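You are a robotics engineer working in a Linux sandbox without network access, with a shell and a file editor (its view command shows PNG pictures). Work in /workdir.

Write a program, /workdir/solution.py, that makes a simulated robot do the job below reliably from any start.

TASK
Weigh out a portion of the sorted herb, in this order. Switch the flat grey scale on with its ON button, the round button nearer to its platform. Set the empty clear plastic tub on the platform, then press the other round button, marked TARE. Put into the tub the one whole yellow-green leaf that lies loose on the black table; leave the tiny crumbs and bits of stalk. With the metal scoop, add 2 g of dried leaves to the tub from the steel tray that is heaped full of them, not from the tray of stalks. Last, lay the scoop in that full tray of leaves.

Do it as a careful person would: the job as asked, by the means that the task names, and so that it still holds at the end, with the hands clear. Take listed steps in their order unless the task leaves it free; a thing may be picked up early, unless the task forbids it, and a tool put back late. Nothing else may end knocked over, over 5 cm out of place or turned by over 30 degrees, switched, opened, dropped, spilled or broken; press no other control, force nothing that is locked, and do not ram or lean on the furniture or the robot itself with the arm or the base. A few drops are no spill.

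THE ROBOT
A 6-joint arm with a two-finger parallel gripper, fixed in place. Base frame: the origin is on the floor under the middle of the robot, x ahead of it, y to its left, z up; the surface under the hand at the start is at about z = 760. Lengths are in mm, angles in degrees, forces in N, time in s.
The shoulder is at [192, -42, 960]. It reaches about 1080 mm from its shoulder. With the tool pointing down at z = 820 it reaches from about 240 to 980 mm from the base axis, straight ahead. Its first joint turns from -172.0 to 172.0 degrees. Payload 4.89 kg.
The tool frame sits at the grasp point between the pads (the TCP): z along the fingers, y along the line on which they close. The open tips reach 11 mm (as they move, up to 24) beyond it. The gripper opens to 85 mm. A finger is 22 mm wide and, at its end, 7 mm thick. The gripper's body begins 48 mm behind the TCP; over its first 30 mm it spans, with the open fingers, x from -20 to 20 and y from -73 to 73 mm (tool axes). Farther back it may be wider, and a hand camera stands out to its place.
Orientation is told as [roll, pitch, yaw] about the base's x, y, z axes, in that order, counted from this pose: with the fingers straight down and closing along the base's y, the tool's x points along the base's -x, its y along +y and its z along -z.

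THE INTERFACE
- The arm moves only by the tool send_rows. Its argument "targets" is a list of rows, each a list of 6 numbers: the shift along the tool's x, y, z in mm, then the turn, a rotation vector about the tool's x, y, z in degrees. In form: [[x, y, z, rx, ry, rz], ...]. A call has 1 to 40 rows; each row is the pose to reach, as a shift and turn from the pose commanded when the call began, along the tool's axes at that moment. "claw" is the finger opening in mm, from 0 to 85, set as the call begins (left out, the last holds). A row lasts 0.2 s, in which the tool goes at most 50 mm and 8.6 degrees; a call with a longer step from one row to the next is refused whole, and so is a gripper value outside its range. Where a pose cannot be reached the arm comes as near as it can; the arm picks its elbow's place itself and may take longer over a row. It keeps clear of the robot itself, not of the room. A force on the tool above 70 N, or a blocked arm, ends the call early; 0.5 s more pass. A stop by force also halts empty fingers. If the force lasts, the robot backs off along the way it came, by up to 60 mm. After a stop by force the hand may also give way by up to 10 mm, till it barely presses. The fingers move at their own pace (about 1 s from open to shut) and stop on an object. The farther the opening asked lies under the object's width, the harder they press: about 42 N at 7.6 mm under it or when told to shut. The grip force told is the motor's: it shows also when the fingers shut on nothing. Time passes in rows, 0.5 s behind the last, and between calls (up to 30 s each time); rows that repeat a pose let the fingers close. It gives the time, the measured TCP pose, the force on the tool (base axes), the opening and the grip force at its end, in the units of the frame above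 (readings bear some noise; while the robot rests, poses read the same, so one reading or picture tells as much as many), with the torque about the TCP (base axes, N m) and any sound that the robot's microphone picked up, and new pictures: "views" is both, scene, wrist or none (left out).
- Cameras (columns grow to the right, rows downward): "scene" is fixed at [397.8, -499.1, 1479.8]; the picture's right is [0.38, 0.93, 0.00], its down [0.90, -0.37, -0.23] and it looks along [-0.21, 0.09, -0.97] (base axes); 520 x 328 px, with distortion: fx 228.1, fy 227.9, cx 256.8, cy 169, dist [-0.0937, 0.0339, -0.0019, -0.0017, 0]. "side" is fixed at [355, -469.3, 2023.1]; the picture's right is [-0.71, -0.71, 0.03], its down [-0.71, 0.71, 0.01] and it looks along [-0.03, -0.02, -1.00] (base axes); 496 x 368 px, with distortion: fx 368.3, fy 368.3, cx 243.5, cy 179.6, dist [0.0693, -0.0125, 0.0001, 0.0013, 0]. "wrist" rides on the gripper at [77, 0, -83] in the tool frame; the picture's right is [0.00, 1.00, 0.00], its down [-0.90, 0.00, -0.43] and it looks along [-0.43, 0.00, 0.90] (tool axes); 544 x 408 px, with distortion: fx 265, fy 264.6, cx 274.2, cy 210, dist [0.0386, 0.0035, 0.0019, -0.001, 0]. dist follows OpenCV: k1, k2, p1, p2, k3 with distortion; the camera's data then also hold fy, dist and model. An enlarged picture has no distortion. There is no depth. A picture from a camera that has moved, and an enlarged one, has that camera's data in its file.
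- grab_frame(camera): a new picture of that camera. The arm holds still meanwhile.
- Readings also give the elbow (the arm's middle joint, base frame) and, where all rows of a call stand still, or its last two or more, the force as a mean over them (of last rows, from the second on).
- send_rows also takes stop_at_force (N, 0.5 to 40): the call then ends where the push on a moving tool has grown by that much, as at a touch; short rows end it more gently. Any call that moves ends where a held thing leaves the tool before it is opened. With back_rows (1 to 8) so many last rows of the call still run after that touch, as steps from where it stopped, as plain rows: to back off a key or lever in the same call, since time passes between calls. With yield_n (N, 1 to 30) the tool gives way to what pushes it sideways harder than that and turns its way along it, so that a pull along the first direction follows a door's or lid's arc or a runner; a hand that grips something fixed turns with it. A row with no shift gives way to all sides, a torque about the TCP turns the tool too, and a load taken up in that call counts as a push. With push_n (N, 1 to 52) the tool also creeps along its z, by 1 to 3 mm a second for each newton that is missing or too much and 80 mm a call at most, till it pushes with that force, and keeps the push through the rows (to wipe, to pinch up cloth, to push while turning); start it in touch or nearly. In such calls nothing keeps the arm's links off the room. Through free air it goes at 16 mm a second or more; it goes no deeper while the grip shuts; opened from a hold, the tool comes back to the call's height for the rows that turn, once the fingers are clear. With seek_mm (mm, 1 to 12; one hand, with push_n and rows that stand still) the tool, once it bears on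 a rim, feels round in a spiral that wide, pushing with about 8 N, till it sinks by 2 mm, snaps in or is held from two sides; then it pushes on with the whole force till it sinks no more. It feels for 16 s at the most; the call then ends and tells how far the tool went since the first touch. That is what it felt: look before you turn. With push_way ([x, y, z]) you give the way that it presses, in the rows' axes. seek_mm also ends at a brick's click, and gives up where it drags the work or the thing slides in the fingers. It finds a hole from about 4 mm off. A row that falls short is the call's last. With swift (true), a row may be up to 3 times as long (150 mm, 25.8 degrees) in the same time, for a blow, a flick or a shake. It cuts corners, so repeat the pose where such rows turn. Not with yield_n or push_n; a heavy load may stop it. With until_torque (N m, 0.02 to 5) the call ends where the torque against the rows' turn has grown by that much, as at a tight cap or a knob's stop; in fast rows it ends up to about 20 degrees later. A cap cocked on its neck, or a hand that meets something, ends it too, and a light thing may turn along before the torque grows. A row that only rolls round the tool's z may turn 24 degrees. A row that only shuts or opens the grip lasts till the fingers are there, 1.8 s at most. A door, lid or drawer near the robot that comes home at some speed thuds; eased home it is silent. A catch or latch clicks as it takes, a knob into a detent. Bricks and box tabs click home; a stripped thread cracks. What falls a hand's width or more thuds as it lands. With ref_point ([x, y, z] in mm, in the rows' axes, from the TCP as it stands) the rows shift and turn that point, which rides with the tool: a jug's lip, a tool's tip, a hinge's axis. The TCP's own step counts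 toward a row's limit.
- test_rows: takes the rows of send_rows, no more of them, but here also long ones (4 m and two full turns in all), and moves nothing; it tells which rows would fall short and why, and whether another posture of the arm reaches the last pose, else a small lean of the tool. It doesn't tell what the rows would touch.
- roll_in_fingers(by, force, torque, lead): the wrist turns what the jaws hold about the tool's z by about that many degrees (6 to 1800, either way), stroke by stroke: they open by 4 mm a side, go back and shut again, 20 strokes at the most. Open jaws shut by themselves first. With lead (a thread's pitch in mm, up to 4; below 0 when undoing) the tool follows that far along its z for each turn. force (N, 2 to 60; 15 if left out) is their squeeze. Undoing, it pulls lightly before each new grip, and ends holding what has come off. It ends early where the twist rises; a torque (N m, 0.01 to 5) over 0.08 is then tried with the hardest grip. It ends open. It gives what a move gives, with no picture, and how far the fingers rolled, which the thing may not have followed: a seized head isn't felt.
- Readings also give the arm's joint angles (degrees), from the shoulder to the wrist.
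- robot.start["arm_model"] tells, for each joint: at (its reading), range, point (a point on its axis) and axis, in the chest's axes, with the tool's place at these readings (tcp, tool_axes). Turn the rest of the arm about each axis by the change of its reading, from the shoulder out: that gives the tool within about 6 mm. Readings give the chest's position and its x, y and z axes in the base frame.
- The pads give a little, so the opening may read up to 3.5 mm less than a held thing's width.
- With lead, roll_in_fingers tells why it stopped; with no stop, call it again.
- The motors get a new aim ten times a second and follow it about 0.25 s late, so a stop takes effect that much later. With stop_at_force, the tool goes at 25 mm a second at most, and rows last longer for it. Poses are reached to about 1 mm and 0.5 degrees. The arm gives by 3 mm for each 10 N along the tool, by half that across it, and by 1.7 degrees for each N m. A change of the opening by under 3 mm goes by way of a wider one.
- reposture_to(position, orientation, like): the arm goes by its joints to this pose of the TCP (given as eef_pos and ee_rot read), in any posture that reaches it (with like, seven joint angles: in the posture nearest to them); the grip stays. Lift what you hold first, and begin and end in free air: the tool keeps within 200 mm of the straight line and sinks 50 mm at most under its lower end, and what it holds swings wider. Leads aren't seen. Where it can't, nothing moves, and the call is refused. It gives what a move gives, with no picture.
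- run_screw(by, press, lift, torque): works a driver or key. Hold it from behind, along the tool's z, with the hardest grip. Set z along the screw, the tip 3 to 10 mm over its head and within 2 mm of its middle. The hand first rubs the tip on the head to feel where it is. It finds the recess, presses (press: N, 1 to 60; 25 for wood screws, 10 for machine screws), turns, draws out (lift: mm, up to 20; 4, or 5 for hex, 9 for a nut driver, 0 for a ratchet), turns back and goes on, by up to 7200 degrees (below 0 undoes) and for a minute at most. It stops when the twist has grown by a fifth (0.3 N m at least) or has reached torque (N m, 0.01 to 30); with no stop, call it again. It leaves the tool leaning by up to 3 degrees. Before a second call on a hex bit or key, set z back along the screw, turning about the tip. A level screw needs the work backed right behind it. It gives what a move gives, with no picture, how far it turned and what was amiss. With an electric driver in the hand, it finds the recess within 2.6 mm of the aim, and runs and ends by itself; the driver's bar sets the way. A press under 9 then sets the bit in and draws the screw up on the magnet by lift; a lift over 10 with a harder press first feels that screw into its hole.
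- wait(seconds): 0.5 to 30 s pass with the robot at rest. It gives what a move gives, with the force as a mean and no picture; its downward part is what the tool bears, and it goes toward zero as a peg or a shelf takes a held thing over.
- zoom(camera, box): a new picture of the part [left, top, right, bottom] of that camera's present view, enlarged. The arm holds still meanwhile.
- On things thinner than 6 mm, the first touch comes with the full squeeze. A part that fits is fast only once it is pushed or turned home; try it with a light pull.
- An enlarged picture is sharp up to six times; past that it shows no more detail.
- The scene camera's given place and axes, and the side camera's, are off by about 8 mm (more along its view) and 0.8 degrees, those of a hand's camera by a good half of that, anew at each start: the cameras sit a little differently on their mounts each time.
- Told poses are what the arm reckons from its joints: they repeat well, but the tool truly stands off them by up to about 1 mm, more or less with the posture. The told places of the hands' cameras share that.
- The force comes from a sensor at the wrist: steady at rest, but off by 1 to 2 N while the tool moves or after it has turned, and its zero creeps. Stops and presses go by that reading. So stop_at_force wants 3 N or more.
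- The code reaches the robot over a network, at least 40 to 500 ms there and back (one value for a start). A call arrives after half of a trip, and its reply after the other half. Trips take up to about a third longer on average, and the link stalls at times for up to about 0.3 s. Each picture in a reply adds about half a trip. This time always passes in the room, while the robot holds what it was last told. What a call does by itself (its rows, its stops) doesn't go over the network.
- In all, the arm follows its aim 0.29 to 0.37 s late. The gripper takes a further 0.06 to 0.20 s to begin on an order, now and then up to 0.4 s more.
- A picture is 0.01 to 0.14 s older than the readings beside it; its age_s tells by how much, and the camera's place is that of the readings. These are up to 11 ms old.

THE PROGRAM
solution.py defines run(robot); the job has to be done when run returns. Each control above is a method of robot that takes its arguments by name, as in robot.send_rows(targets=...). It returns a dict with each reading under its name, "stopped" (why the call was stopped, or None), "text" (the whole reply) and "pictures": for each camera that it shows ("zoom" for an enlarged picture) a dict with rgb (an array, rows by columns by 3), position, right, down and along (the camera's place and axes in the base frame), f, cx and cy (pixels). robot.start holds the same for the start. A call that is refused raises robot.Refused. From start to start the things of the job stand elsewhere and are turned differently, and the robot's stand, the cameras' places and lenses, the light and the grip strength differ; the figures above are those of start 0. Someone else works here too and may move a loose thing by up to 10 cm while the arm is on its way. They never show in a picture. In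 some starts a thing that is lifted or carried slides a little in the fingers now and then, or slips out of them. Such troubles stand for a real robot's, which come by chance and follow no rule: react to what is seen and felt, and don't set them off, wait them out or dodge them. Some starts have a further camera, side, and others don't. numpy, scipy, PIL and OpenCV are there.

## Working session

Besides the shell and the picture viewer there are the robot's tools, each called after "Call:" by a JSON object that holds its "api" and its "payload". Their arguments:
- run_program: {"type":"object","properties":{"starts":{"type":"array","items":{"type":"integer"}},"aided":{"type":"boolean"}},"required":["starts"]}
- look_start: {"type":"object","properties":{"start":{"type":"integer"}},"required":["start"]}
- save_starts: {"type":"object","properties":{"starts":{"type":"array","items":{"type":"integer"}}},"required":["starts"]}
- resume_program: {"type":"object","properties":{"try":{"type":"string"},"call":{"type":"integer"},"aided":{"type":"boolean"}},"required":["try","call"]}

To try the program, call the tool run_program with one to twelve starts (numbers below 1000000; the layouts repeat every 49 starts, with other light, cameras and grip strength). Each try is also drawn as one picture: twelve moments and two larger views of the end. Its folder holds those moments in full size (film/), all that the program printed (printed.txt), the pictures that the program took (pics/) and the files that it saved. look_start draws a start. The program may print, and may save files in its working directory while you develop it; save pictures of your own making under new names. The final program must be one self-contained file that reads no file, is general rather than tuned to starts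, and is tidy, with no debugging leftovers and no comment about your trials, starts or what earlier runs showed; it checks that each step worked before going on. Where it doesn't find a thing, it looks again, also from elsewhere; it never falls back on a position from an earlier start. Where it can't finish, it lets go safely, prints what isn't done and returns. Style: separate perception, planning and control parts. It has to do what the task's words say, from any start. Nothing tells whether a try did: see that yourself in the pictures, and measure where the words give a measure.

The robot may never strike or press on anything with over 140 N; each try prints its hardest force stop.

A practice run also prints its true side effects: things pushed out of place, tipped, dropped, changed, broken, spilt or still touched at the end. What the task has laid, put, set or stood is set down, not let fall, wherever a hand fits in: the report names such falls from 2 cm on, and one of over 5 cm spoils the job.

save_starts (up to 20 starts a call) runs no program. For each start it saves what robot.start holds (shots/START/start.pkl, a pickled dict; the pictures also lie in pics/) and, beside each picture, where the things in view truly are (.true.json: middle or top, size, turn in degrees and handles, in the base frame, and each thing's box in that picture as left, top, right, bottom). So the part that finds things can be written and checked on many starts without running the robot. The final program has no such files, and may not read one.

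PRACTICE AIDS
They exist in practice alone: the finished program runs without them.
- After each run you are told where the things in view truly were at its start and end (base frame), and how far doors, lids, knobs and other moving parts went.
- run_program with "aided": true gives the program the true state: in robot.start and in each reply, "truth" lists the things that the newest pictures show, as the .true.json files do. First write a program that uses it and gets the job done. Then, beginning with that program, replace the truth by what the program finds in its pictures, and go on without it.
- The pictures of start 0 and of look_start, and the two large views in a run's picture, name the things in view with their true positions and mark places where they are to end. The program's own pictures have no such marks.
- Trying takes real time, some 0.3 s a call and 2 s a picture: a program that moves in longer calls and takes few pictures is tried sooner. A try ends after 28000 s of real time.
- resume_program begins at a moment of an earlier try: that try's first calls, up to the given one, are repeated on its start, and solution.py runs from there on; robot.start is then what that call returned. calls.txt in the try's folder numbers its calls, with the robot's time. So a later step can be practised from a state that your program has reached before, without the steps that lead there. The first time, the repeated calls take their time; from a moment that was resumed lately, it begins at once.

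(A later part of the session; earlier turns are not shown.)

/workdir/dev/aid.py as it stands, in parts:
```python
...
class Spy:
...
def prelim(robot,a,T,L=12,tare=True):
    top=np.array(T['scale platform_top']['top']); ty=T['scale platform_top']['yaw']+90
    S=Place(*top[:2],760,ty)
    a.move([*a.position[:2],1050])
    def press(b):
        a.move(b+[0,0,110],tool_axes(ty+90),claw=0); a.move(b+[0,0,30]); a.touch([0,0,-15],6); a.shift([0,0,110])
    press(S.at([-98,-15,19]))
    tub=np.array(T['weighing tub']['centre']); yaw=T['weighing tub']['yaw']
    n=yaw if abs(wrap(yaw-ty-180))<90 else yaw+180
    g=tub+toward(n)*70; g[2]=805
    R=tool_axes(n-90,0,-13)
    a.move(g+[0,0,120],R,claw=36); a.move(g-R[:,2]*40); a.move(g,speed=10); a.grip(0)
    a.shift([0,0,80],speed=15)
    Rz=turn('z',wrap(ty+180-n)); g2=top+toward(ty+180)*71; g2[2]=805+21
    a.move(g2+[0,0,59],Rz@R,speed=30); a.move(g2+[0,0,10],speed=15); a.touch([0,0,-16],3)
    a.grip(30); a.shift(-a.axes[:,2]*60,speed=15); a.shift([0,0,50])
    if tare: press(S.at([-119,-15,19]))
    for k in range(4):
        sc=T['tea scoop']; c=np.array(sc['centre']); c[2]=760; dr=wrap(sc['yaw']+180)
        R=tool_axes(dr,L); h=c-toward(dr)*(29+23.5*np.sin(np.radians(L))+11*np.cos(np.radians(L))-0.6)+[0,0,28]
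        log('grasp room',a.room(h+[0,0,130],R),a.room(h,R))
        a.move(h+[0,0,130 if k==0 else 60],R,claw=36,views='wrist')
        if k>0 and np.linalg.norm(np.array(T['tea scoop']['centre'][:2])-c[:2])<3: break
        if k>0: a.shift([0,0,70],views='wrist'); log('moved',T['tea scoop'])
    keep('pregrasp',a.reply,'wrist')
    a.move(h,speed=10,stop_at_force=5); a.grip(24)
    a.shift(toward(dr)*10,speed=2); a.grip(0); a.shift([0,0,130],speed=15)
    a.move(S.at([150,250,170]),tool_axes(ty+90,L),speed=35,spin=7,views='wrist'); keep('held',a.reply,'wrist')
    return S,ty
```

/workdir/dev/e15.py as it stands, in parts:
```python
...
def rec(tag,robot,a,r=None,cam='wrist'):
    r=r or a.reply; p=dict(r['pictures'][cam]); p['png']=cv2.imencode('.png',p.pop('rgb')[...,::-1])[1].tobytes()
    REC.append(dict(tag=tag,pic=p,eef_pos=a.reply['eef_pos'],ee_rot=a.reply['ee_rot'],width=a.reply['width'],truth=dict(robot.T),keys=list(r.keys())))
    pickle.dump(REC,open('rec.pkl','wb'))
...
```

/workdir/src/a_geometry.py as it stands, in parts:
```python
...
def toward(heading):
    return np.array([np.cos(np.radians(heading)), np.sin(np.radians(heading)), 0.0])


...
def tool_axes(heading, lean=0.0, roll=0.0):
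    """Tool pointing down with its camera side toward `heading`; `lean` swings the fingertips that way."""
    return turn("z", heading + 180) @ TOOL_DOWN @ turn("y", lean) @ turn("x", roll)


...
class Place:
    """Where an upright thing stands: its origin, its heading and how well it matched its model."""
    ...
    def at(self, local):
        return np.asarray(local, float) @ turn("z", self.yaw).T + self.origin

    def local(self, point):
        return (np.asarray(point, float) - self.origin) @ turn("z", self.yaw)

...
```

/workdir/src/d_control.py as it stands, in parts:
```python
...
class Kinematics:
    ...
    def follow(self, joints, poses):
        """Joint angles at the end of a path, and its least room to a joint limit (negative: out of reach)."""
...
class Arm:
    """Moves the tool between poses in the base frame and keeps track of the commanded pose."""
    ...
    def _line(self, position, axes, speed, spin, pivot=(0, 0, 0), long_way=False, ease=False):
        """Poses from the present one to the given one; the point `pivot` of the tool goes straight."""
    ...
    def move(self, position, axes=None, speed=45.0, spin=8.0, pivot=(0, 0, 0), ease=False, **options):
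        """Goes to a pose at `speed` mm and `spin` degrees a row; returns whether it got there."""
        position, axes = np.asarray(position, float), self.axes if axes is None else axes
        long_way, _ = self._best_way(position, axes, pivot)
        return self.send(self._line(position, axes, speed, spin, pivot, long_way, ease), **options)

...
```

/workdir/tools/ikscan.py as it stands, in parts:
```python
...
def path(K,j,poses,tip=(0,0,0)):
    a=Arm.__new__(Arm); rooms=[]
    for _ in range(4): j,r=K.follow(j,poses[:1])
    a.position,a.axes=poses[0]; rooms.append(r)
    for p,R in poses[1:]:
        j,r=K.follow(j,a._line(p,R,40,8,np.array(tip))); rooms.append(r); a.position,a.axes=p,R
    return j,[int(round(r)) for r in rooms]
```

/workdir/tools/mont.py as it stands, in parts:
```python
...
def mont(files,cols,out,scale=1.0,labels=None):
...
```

```bash
cd /workdir; for s in 0 1 2 3 4 6 9 12 17 18 19 27; do echo -n "$s: "; grep -v -e '^   stop: stopped in row [0-9]*: the force' -e click runs/017_start$s/log.txt | cut -c1-75 | tr '\n' ';'; echo; done; python3 - <<'E'
import pickle,numpy as np
for s in (0,1,2,3,4,6,9,12,17,18,19,27):
    R=pickle.load(open(f'runs/017_start{s}/rec.pkl','rb')); last={}; o=[]
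    for r in R:
        for n in ('weighing tub','stemmed leaf','tea scoop'):
            if n in r['truth']:
                c=np.array(r['truth'][n]['centre'])
                if n in last and np.linalg.norm(c-last[n])>4 and not r['tag'].startswith('held'): o.append(f"{n[-4:]}@{r['tag']}:{np.linalg.norm((c-last[n])[:2]):.0f}/{c[2]-760:.0f}")
                last[n]=c
    print(s,' '.join(o))
print(R[1]['keys'])
E
```

```text
0: tub 7.2 [0.1, -0.1, -1.5] [0.01, 0.0, -0.01];leaf 25.5 24.4;scoop 30 0 19.2;   stop: stopped in row 12: the held thing left the tool; the commanded pos;
1: tub 7.1 [-1.2, 1.2, -2.1] [-0.29, -0.21, 0.02];leaf 25.6 14.2;scoop 30 0 19.2;
2: tight right -150.2347446498929;tub 7.2 [1.8, 0.9, -0.5] [-0.13, 0.28, 0.02];leaf 25.6 20.8;upright 0 0 18.0;scoop 30 0 19.2;
3: tub 0.0 [0.9, -1.5, -0.5] [0.2, 0.14, 0.06];leaf 25.6 22.8;scoop 30 0 19.1;
4: tub 7.2 [-0.3, -0.5, -2.6] [0.01, -0.09, 0.02];leaf 20.0 0.0;upright 0 0 17.9;scoop 30 0 19.5;
6: tight right -137.7189890163845;tight tub_top -37.97298185467429;tight tub_pre0 -145.41239332017744;tub 7.1 [-0.7, -0.3, -0.8] [0.02, -0.09, -0.01];leaf 25.6 24.8;upright 0 0 18.1;scoop 30 0 19.6;
9: tub 7.1 [0.7, -0.4, -0.2] [0.07, 0.1, -0.03];leaf 20.1 0.1;upright 0 0 18.3;scoop 30 0 19.2;
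12: tub 7.2 [-0.4, 0.1, -0.1] [-0.01, -0.03, -0.01];leaf 25.5 18.4;upright 0 0 18.0;scoop 30 0 19.1;
17: tight right -137.34127762853302;tight tub_top -46.43688789591703;tight tub_pre0 -130.62053042983376;tight tub_at -93.76988770516829;tight tub_lift -160.1461814059704;tub 0.0 [-0.7, -0.6, 0.4] [0.03, -0.07, -0.02];leaf 25.6 13.1;scoop 30 0 19.6;
18: tub 0.0 [-0.2, -0.1, 0.0] [-0.01, -0.05, 0.02];leaf 19.9 0.1;scoop 30 0 19.1;
19: tub 0.0 [-2.3, -2.0, 0.6] [0.33, -0.42, -0.09];leaf 25.5 17.2;scoop 30 0 19.1;
27: tub 7.1 [-1.8, -1.7, 1.7] [0.17, -0.24, -0.08];leaf 25.7 9.4;scoop 30 0 19.2;   stop: stopped in row 7: the held thing left the tool; the commanded pose;
0  tub@tub_lift:13/75  tub@tub_over:312/78  tub@tub_on:0/43 leaf@leaf_lift:1/78 leaf@leaf_in:182/27 coop@scoop_lift:4/117
1  tub@tub_lift:1/77  tub@tub_over:269/77  tub@tub_on:1/43 leaf@leaf_lift:1/78 leaf@leaf_in:177/27  tub@scoop_lift:7/43 leaf@scoop_lift:4/27 coop@scoop_lift:2/117
2  tub@tub_lift:1/77  tub@tub_over:217/77  tub@tub_on:0/43 leaf@leaf_lift:0/78 leaf@leaf_in:325/27 coop@swung:28/17 coop@scoop_lift:2/117
3 leaf@leaf_lift:0/78 leaf@leaf_in:206/24 coop@scoop_pre0:25/17 coop@scoop_pre1:76/18 coop@scoop_lift:1/118
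4  tub@tub_lift:1/77  tub@tub_over:423/77  tub@tub_on:0/43 leaf@leaf_lift:59/3 coop@swung:209/17 coop@scoop_lift:2/117
6  tub@tub_lift:8/77  tub@tub_over:281/76  tub@tub_on:1/43 leaf@leaf_lift:1/78 leaf@leaf_in:423/27 coop@swung:103/17 coop@scoop_lift:2/117
9  tub@tub_lift:0/77  tub@tub_over:260/77  tub@tub_on:1/43 leaf@leaf_lift:82/3 coop@swung:259/17 coop@scoop_lift:2/117
12  tub@tub_lift:1/77  tub@tub_over:341/77  tub@tub_on:1/43 leaf@leaf_lift:0/78 leaf@leaf_in:208/27 coop@swung:145/17 coop@scoop_lift:2/117
17 leaf@leaf_lift:0/78 leaf@leaf_in:289/24 coop@scoop_lift:2/117
18 leaf@leaf_lift:91/3 coop@scoop_lift:2/117
19  tub@tub_at:92/22 leaf@leaf_lift:0/78 leaf@leaf_in:279/24 coop@scoop_lift:2/117
27  tub@tub_lift:2/77  tub@tub_over:392/80  tub@tub_on:1/43 leaf@leaf_lift:1/78 leaf@leaf_in:469/27
['stopped', 'text', 'time_s', 'eef_pos', 'ee_rot', 'wrist_force', 'moment', 'width', 'gripper_force', 'joint angles', 'elbow', "joints allow a turn about the tool's z of", 'chest position', 'chest axes', 'truth', 'pictures']
```

```bash
cd /workdir && cat > tools/data.py <<'E'
import pickle,cv2,numpy as np,sys,glob
sys.path.insert(0,'/workdir/tools'); from mont import mont
_c={}
def load(s,run='017'):
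    k=(s,run)
    if k not in _c:
        _c.clear(); _c[k]={r['tag']:r for r in pickle.load(open(f'/workdir/runs/{run}_start{s}/rec.pkl','rb'))}
    return _c[k]
def bgr(r): return cv2.imdecode(np.frombuffer(r['pic']['png'],np.uint8),1)
def pic(r):
    p=dict(r['pic']); p['rgb']=bgr(r)[...,::-1].copy(); return p
STARTS=(0,1,2,3,4,6,9,12,17,18,19,27)
E
python3 - <<'E'
exec(open('tools/data.py').read())
ims=[];lab=[]
for s in (3,18,0):
    D=load(s)
    for t in ('tub_pre0','tub_at','tub_lift'): ims.append(bgr(D[t])); lab.append(f'{s} {t}'); print(s,t,D[t]['eef_pos'],D[t]['ee_rot'],D[t]['truth']['weighing tub']['centre'])
mont(ims,3,'view/a.png',0.7,lab)
print({k:v for k,v in D['on_before_z0']['pic'].items() if k!='png'})
E
ls runs/017_start0/film runs/017_start0/pics | tail -8 | tr '\n' ' '
```

```text
3 tub_pre0 [4.1, -614.1, 953.9] [6.4, 6.9, -91.0] [10.0, -629.0, 782.0]
3 tub_at [4.2, -614.1, 952.7] [6.3, 6.9, -90.9] [10.0, -629.0, 782.0]
3 tub_lift [4.3, -614.3, 953.9] [6.3, 6.9, -90.9] [10.0, -629.0, 782.0]
18 tub_pre0 [8.4, -634.0, 952.7] [6.6, 6.6, -115.0] [-18.0, -659.0, 782.0]
18 tub_at [8.3, -633.3, 950.9] [6.5, 6.6, -114.9] [-18.0, -659.0, 782.0]
18 tub_lift [8.4, -632.8, 952.0] [6.6, 6.3, -114.9] [-18.0, -659.0, 782.0]
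0 tub_pre0 [-60.1, -731.0, 921.6] [11.4, 1.5, -129.0] [-13.0, -790.0, 782.0]
0 tub_at [-56.8, -735.4, 804.8] [11.4, 1.5, -128.9] [-13.0, -790.0, 782.0]
0 tub_lift [-56.4, -735.2, 859.9] [11.4, 1.5, -128.9] [-3.0, -781.0, 835.0]
{'position': array([ 243.3, -508.8,  973.1]), 'right': array([ 0.7098, -0.7044,  0.0018]), 'down': array([-0.6366, -0.6404,  0.4297]), 'along': array([-0.3015, -0.3061, -0.9029]), 'f': 851.9, 'cx': 316.8, 'cy': 461.9, 'age_s': 0.098}
073_zoom.json 073_zoom.png 074_wrist.json 074_wrist.png 080_wrist.json 080_wrist.png 081_wrist.json 081_wrist.png 
```

View /workdir/view/a.png

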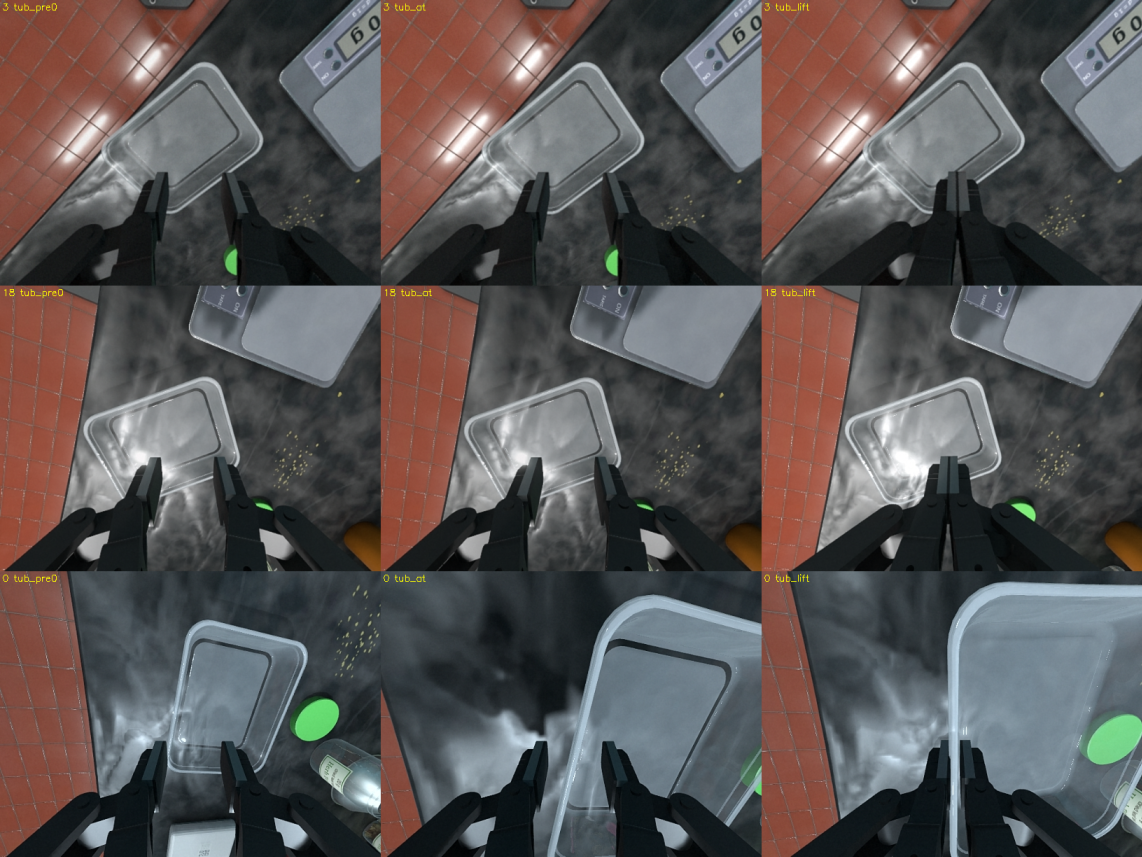

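View /workdir/runs/017_start0/film.png

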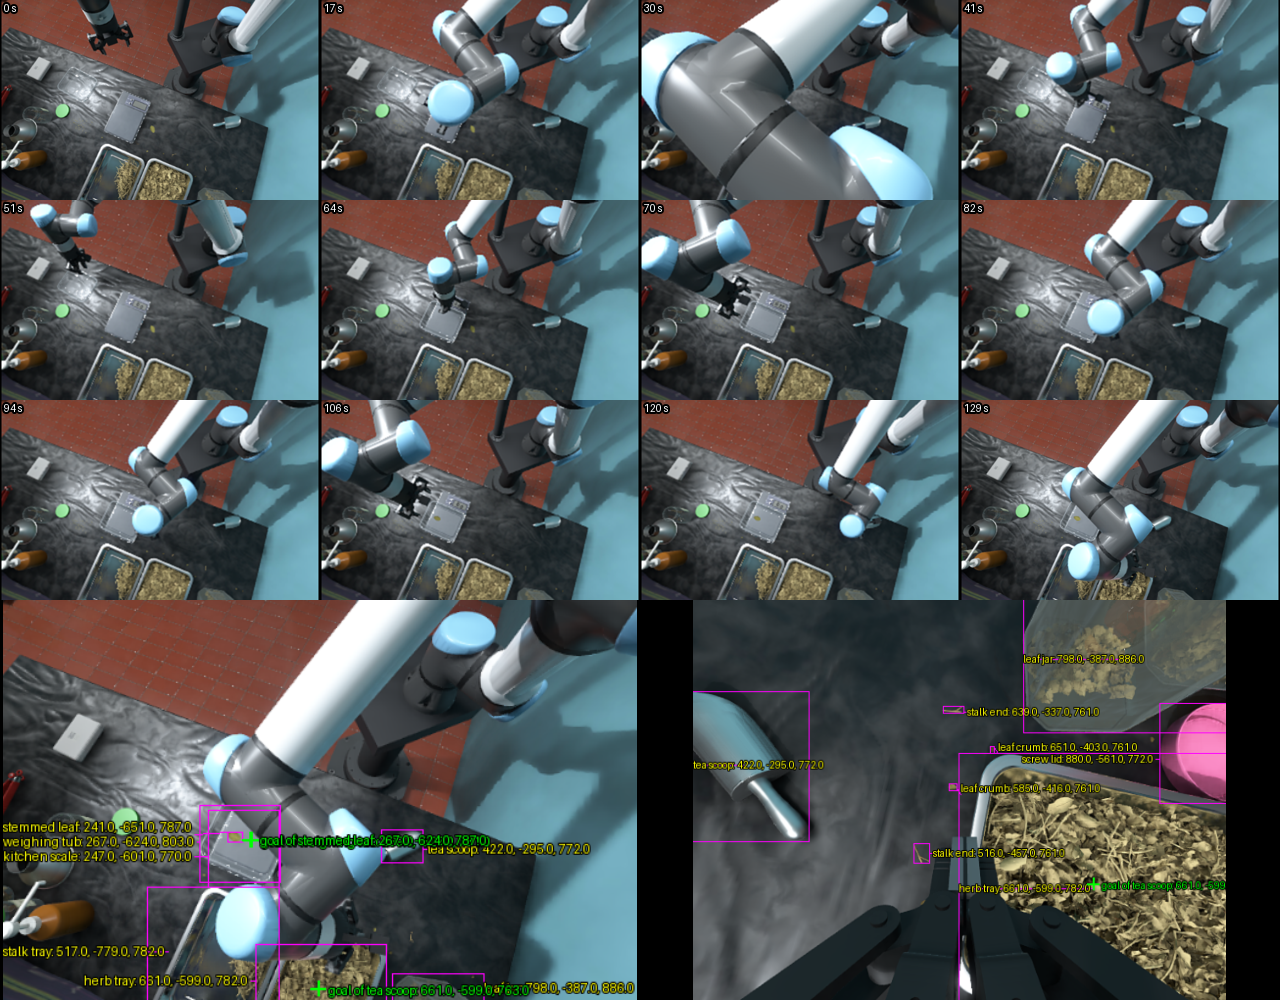

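```bash
cd /workdir && cat runs/017_start3/calls.txt | sed -n '19,28p' | tr '\n' ';'; cat > dev/e16.py <<'E'
def run(robot):
    robot=Spy(robot); a=Arm(robot)
    tub=np.array([10,-629,782.]); n=127
    g=tub+toward(n)*70; g[2]=805; R=tool_axes(n-90,0,-13)
    print(a.joints,a.position, a.kinematics.limits.tolist())
    poses=a._line(g-R[:,2]*110,R,45,8); print(a.kinematics.follow(a.joints,poses))
    rows=[np.r_[a.axes.T @ (p - a.position),Rotation.from_matrix(a.axes.T @ x).as_rotvec(degrees=True)].tolist() for p,x in poses]
    print(robot.test_rows(targets=rows)['text'])
    a.move(g-R[:,2]*110,R); print(a.reply['text'])
E
cat src/a_geometry.py src/d_control.py dev/aid.py dev/e16.py > solution.py
```

```text
19 34.5 s zoom;20 35.7 s send_rows;21 38.9 s send_rows;22 41.1 s send_rows;23 42.1 s send_rows;24 43.0 s send_rows;25 44.7 s send_rows;26 45.6 s send_rows;27 48.5 s send_rows;28 49.7 s send_rows;
```

Call:
{"api": "resume_program", "payload": {"try": "017_start3", "call": 21}}

```text
start 3: the program ran to its end; ended at 41 s after 2 calls; force stops 0; side effects: none; picture: runs/018_start3/film.png
truly, at the start (base frame, mm): weighing tub middle [10.0, -629.0, 782.0], turned 127.0 degrees; scale platform top [305.0, -588.0, 781.0], turned -135.0 degrees; stemmed leaf middle [404.0, -453.0, 763.0], turned -30.0 degrees; tea scoop middle [595.0, -220.0, 777.0], turned -52.0 degrees; herb tray middle [697.0, -564.0, 782.0], turned -135.0 degrees; herb tray top [697.0, -564.0, 763.0], turned -135.0 degrees; stalk end middle [552.0, -422.0, 761.0], turned -100.0 degrees; leaf crumb middle [482.0, -539.0, 761.0], turned -85.0 degrees; leaf jar middle [834.0, -351.0, 886.0], turned -123.0 degrees; stalk end middle [424.0, -569.0, 761.0],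 turned 15.0 degrees; kitchen scale middle [283.0, -566.0, 770.0], turned -135.0 degrees
truly, at the end (base frame, mm): scale power button middle [226.0, -529.0, 777.0], slid to -0.0 (shut 0.0, open 2.0); weighing tub middle [10.0, -629.0, 782.0], turned 127.0 degrees; scale platform top [305.0, -588.0, 781.0], turned -135.0 degrees; scale tare button middle [210.0, -514.0, 777.0], slid to -0.0 (shut 0.0, open 2.0); stemmed leaf middle [404.0, -453.0, 763.0], turned -30.0 degrees; tea scoop middle [595.0, -220.0, 777.0], turned -52.0 degrees; herb tray middle [697.0, -564.0, 782.0], turned -135.0 degrees; herb tray top [697.0, -564.0, 763.0], turned -135.0 degrees; kitchen scale middle [283.0, -566.0, 770.0], turned -135.0 degrees; small screw lid middle [120.0, -884.0, 767.0], turned -135.0 degrees; open packing jar middle [113.0, -983.0, 812.0], turned -120.0 degrees; filter bag pack middle [-177.0, -955.0, 773.0]
truly, parts that move: syrup pump slides from 0 (shut) to 13 (open) mm: -0 at the start, -0 to -0 on the way, -0 at the end; scale power button slides from 0 (shut) to 2 (open) mm: -0 at the start, -0 to -0 on the way, -0 at the end; scale tare button slides from 0 (shut) to 2 (open) mm: -0 at the start, -0 to -0 on the way, -0 at the end
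[-98.7  30.1  72.6  95.1 100.1 -53.2] [  49.9 -669.1  992.4] [[-170.0, 170.0], [-95.0, 112.0], [2.0, 164.0], [-66.0, 273.0], [-170.0, 170.0], [-175.0, 175.0]]
(array([-120.01305461,   13.29702335,  113.45414519,  131.893127  ,
         78.04255504,   23.52043645]), np.float64(49.986945385328724))
would fall short: row 7, 8, 9, 10, 11, 12, 13 (row 7: the arm would meet the robot's body; short by 11.0 mm and 7.0 degrees; no clear posture reaches the last pose from here; it does with the tool turned by [2.0, 15.0, -2.0] degrees about the base axes)
time_s: 41.2
eef_pos: [4.6, -614.3, 953.7]
ee_rot: [6.4, 6.4, -90.6]
wrist_force: [1.8, -2.3, -0.4]
moment: [0.31, 0.29, 0.1]
width: 85.3
gripper_force: 0.1
joint angles: [-109.3, 23.4, 0.0, 88.1, 103.3, 86.0, -18.6]
elbow: [11.2, -160.9, 1349.9]
out of reach, approached as far as the arm can: row 7 (row 7: the arm would meet the robot's body; short by 11.0 mm and 7.0 degrees)
joints allow a turn about the tool's z of: [190.0, -150.0]
chest position: [-0.0, -0.1, 959.9]
chest axes: [[1.0, 0.0, 0.0], [0.0, 1.0, 0.0], [0.0, 0.0, 1.0]]
```

```bash
cd /workdir && cat > tools/rect.py <<'E'
exec(open('/workdir/tools/data.py').read()); exec(open('/workdir/src/a_geometry.py').read())
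def proj(p,P):
    d=P-p['position']; z=d@p['along']; x=d@p['right']/z; y=d@p['down']/z
    if 'dist' in p:
        k1,k2,p1,p2,k3=p['dist']; r=x*x+y*y; k=1+k1*r+k2*r*r
        x,y=x*k+2*p1*x*y+p2*(r+2*x*x),y*k+p1*(r+2*y*y)+2*p2*x*y
    return np.stack([p['cx']+p['f']*x,p['cy']+p.get('fy',p['f'])*y],-1)
def ortho(r,place,z,hx,hy,res,cx=0,grid=10):
    xs=np.arange(-hx,hx,res)+cx; ys=np.arange(hy,-hy,-res); X,Y=np.meshgrid(xs,ys)
    uv=proj(r['pic'],place.at(np.stack([X,Y,X*0+z],-1))).astype(np.float32)
    im=cv2.remap(bgr(r),uv[...,0],uv[...,1],cv2.INTER_CUBIC)
    for x in range(-300,300,grid):
        u=int(round((x-xs[0])/res)); v=int(round((ys[0]-x)/res)); L=10 if x%50==0 else 4
        cv2.line(im,(u,im.shape[0]-L),(u,im.shape[0]),(0,255,255)); cv2.line(im,(0,v),(L,v),(0,255,255))
        if x%50==0: cv2.putText(im,str(x),(u-10,im.shape[0]-12),0,.35,(0,255,255)); cv2.putText(im,str(x),(12,v+4),0,.35,(0,255,255))
    return im
def scale_of(r):
    t=r['truth']['scale platform_top']; return Place(*t['top'][:2],760,t['yaw']+90)
def place_of(r,n,dyaw=0):
    t=r['truth'][n]; return Place(*t['centre'][:2],760,t['yaw']+dyaw)
E
python3 - <<'E'
exec(open('tools/rect.py').read())
D=load(4)
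a=ortho(D['cal90_z0'],scale_of(D['cal90']),20,130,100,1/3,-31)
b=ortho(D['tub_top'],place_of(D['tub_top'],'weighing tub',90),44,130,100,1/3)
c=ortho(D['back'],place_of(D['back'],'herb tray',90),45,195,150,1/2)
d=ortho(D['tub_on'],scale_of(D['cal90']),65,130,100,1/3,-31)
mont([a,b,c,d],2,'view/a.png',1,['','','',''])
E
```

```text
(no output)
```

View /workdir/view/a.png

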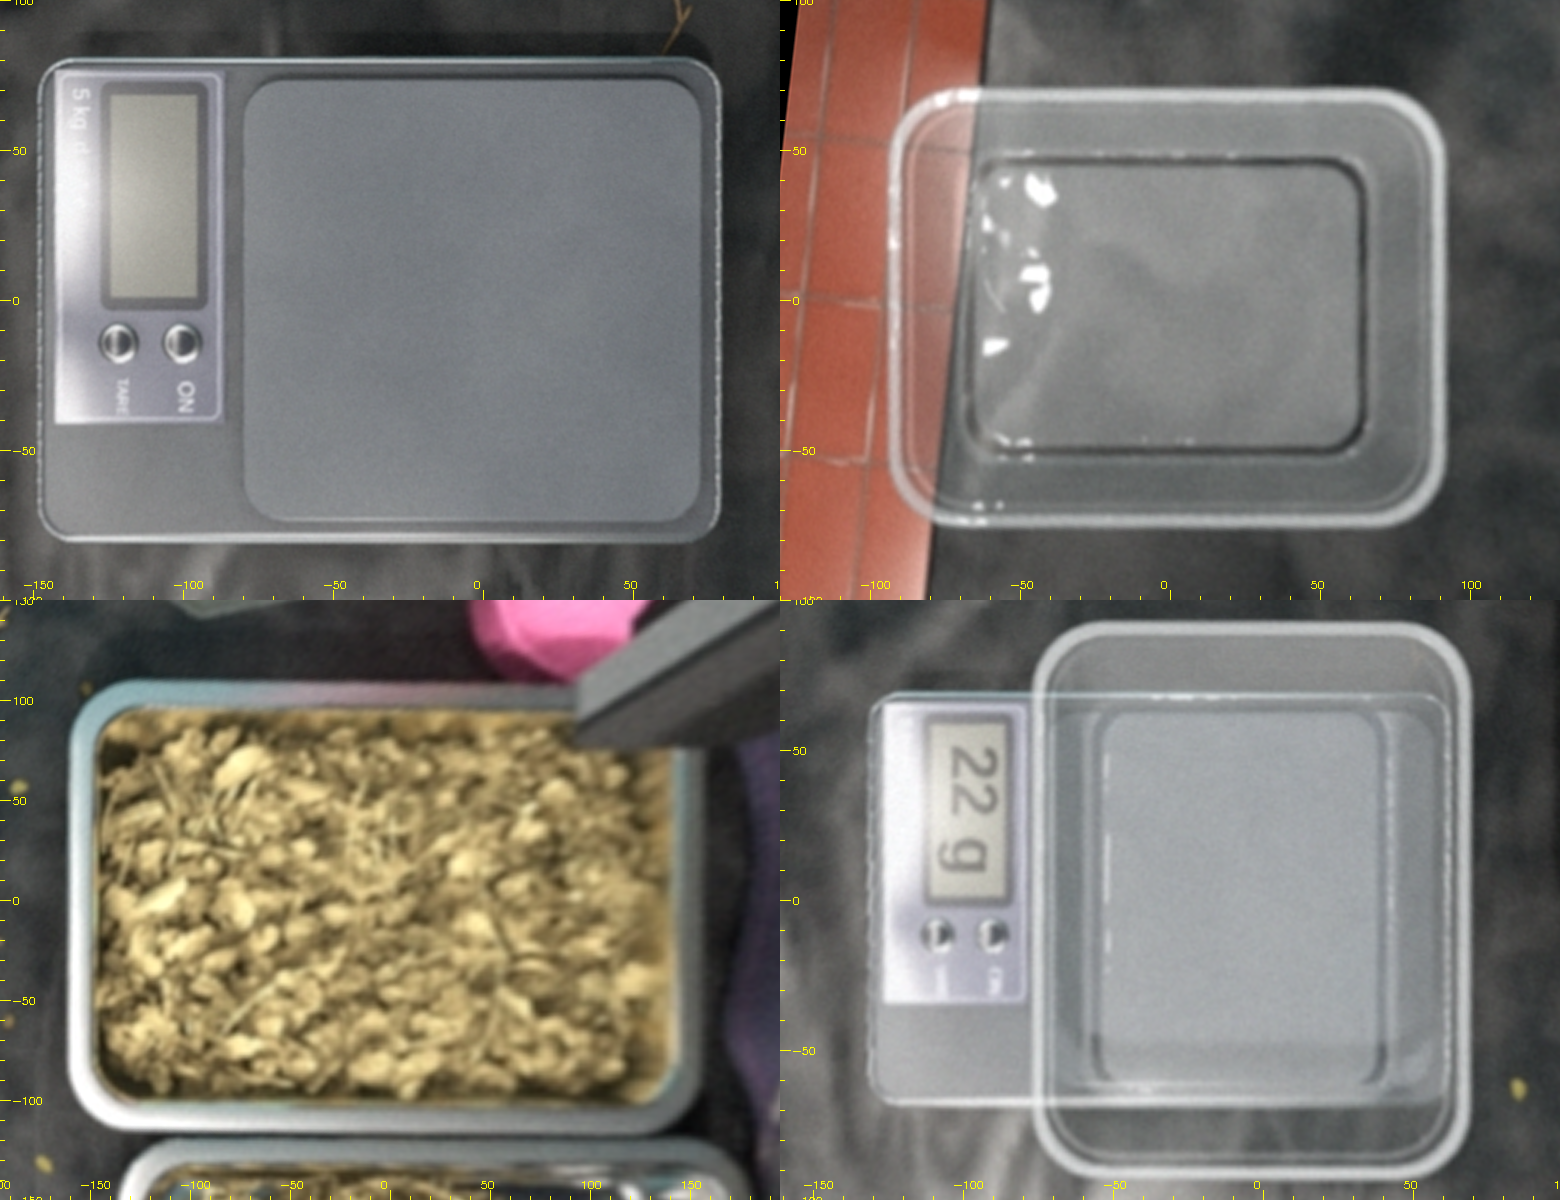

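```bash
cd /workdir && python3 - <<'E'
exec(open('tools/rect.py').read())
D=load(27); r=D['model180_25.5']; P=place_of(r,'tea scoop',180); print(P)
def plane(r,place,U,V,O,hu,hv,res):
    us=np.arange(-hu,hu,res); vs=np.arange(hv,-hv,-res); A,B=np.meshgrid(us,vs)
    uv=proj(r['pic'],place.at(A[...,None]*U+B[...,None]*V+O)).astype(np.float32)
    im=cv2.remap(bgr(r),uv[...,0],uv[...,1],cv2.INTER_CUBIC)
    for x in range(-100,100,10):
        u=int(round((x-us[0])/res)); v=int(round((vs[0]-x)/res)); L=12 if x%50==0 else 5
        cv2.line(im,(u,im.shape[0]-L),(u,im.shape[0]),(0,255,255)); cv2.line(im,(0,v),(L,v),(0,255,255))
    return im
ims=[];lab=[]
for t in ('model90_25.5','model180_25.5','model180_-20','model270_-20','model90_-20','model135_-20'):
    r=D[t+'_z0']; cam=P.local(r['pic']['position']); lab.append(f'{t} cam {cam.round()}')
    if '25.5' in t: ims.append(ortho(r,P,25,100,45,.25))
    else: ims.append(cv2.resize(bgr(r)[40:320],(700,360)))
mont(ims,2,'view/a.png',1,lab)
E
```

```text
Place(x=565.0, y=-13.0, z=760, yaw=87.0, score=0.0)
```

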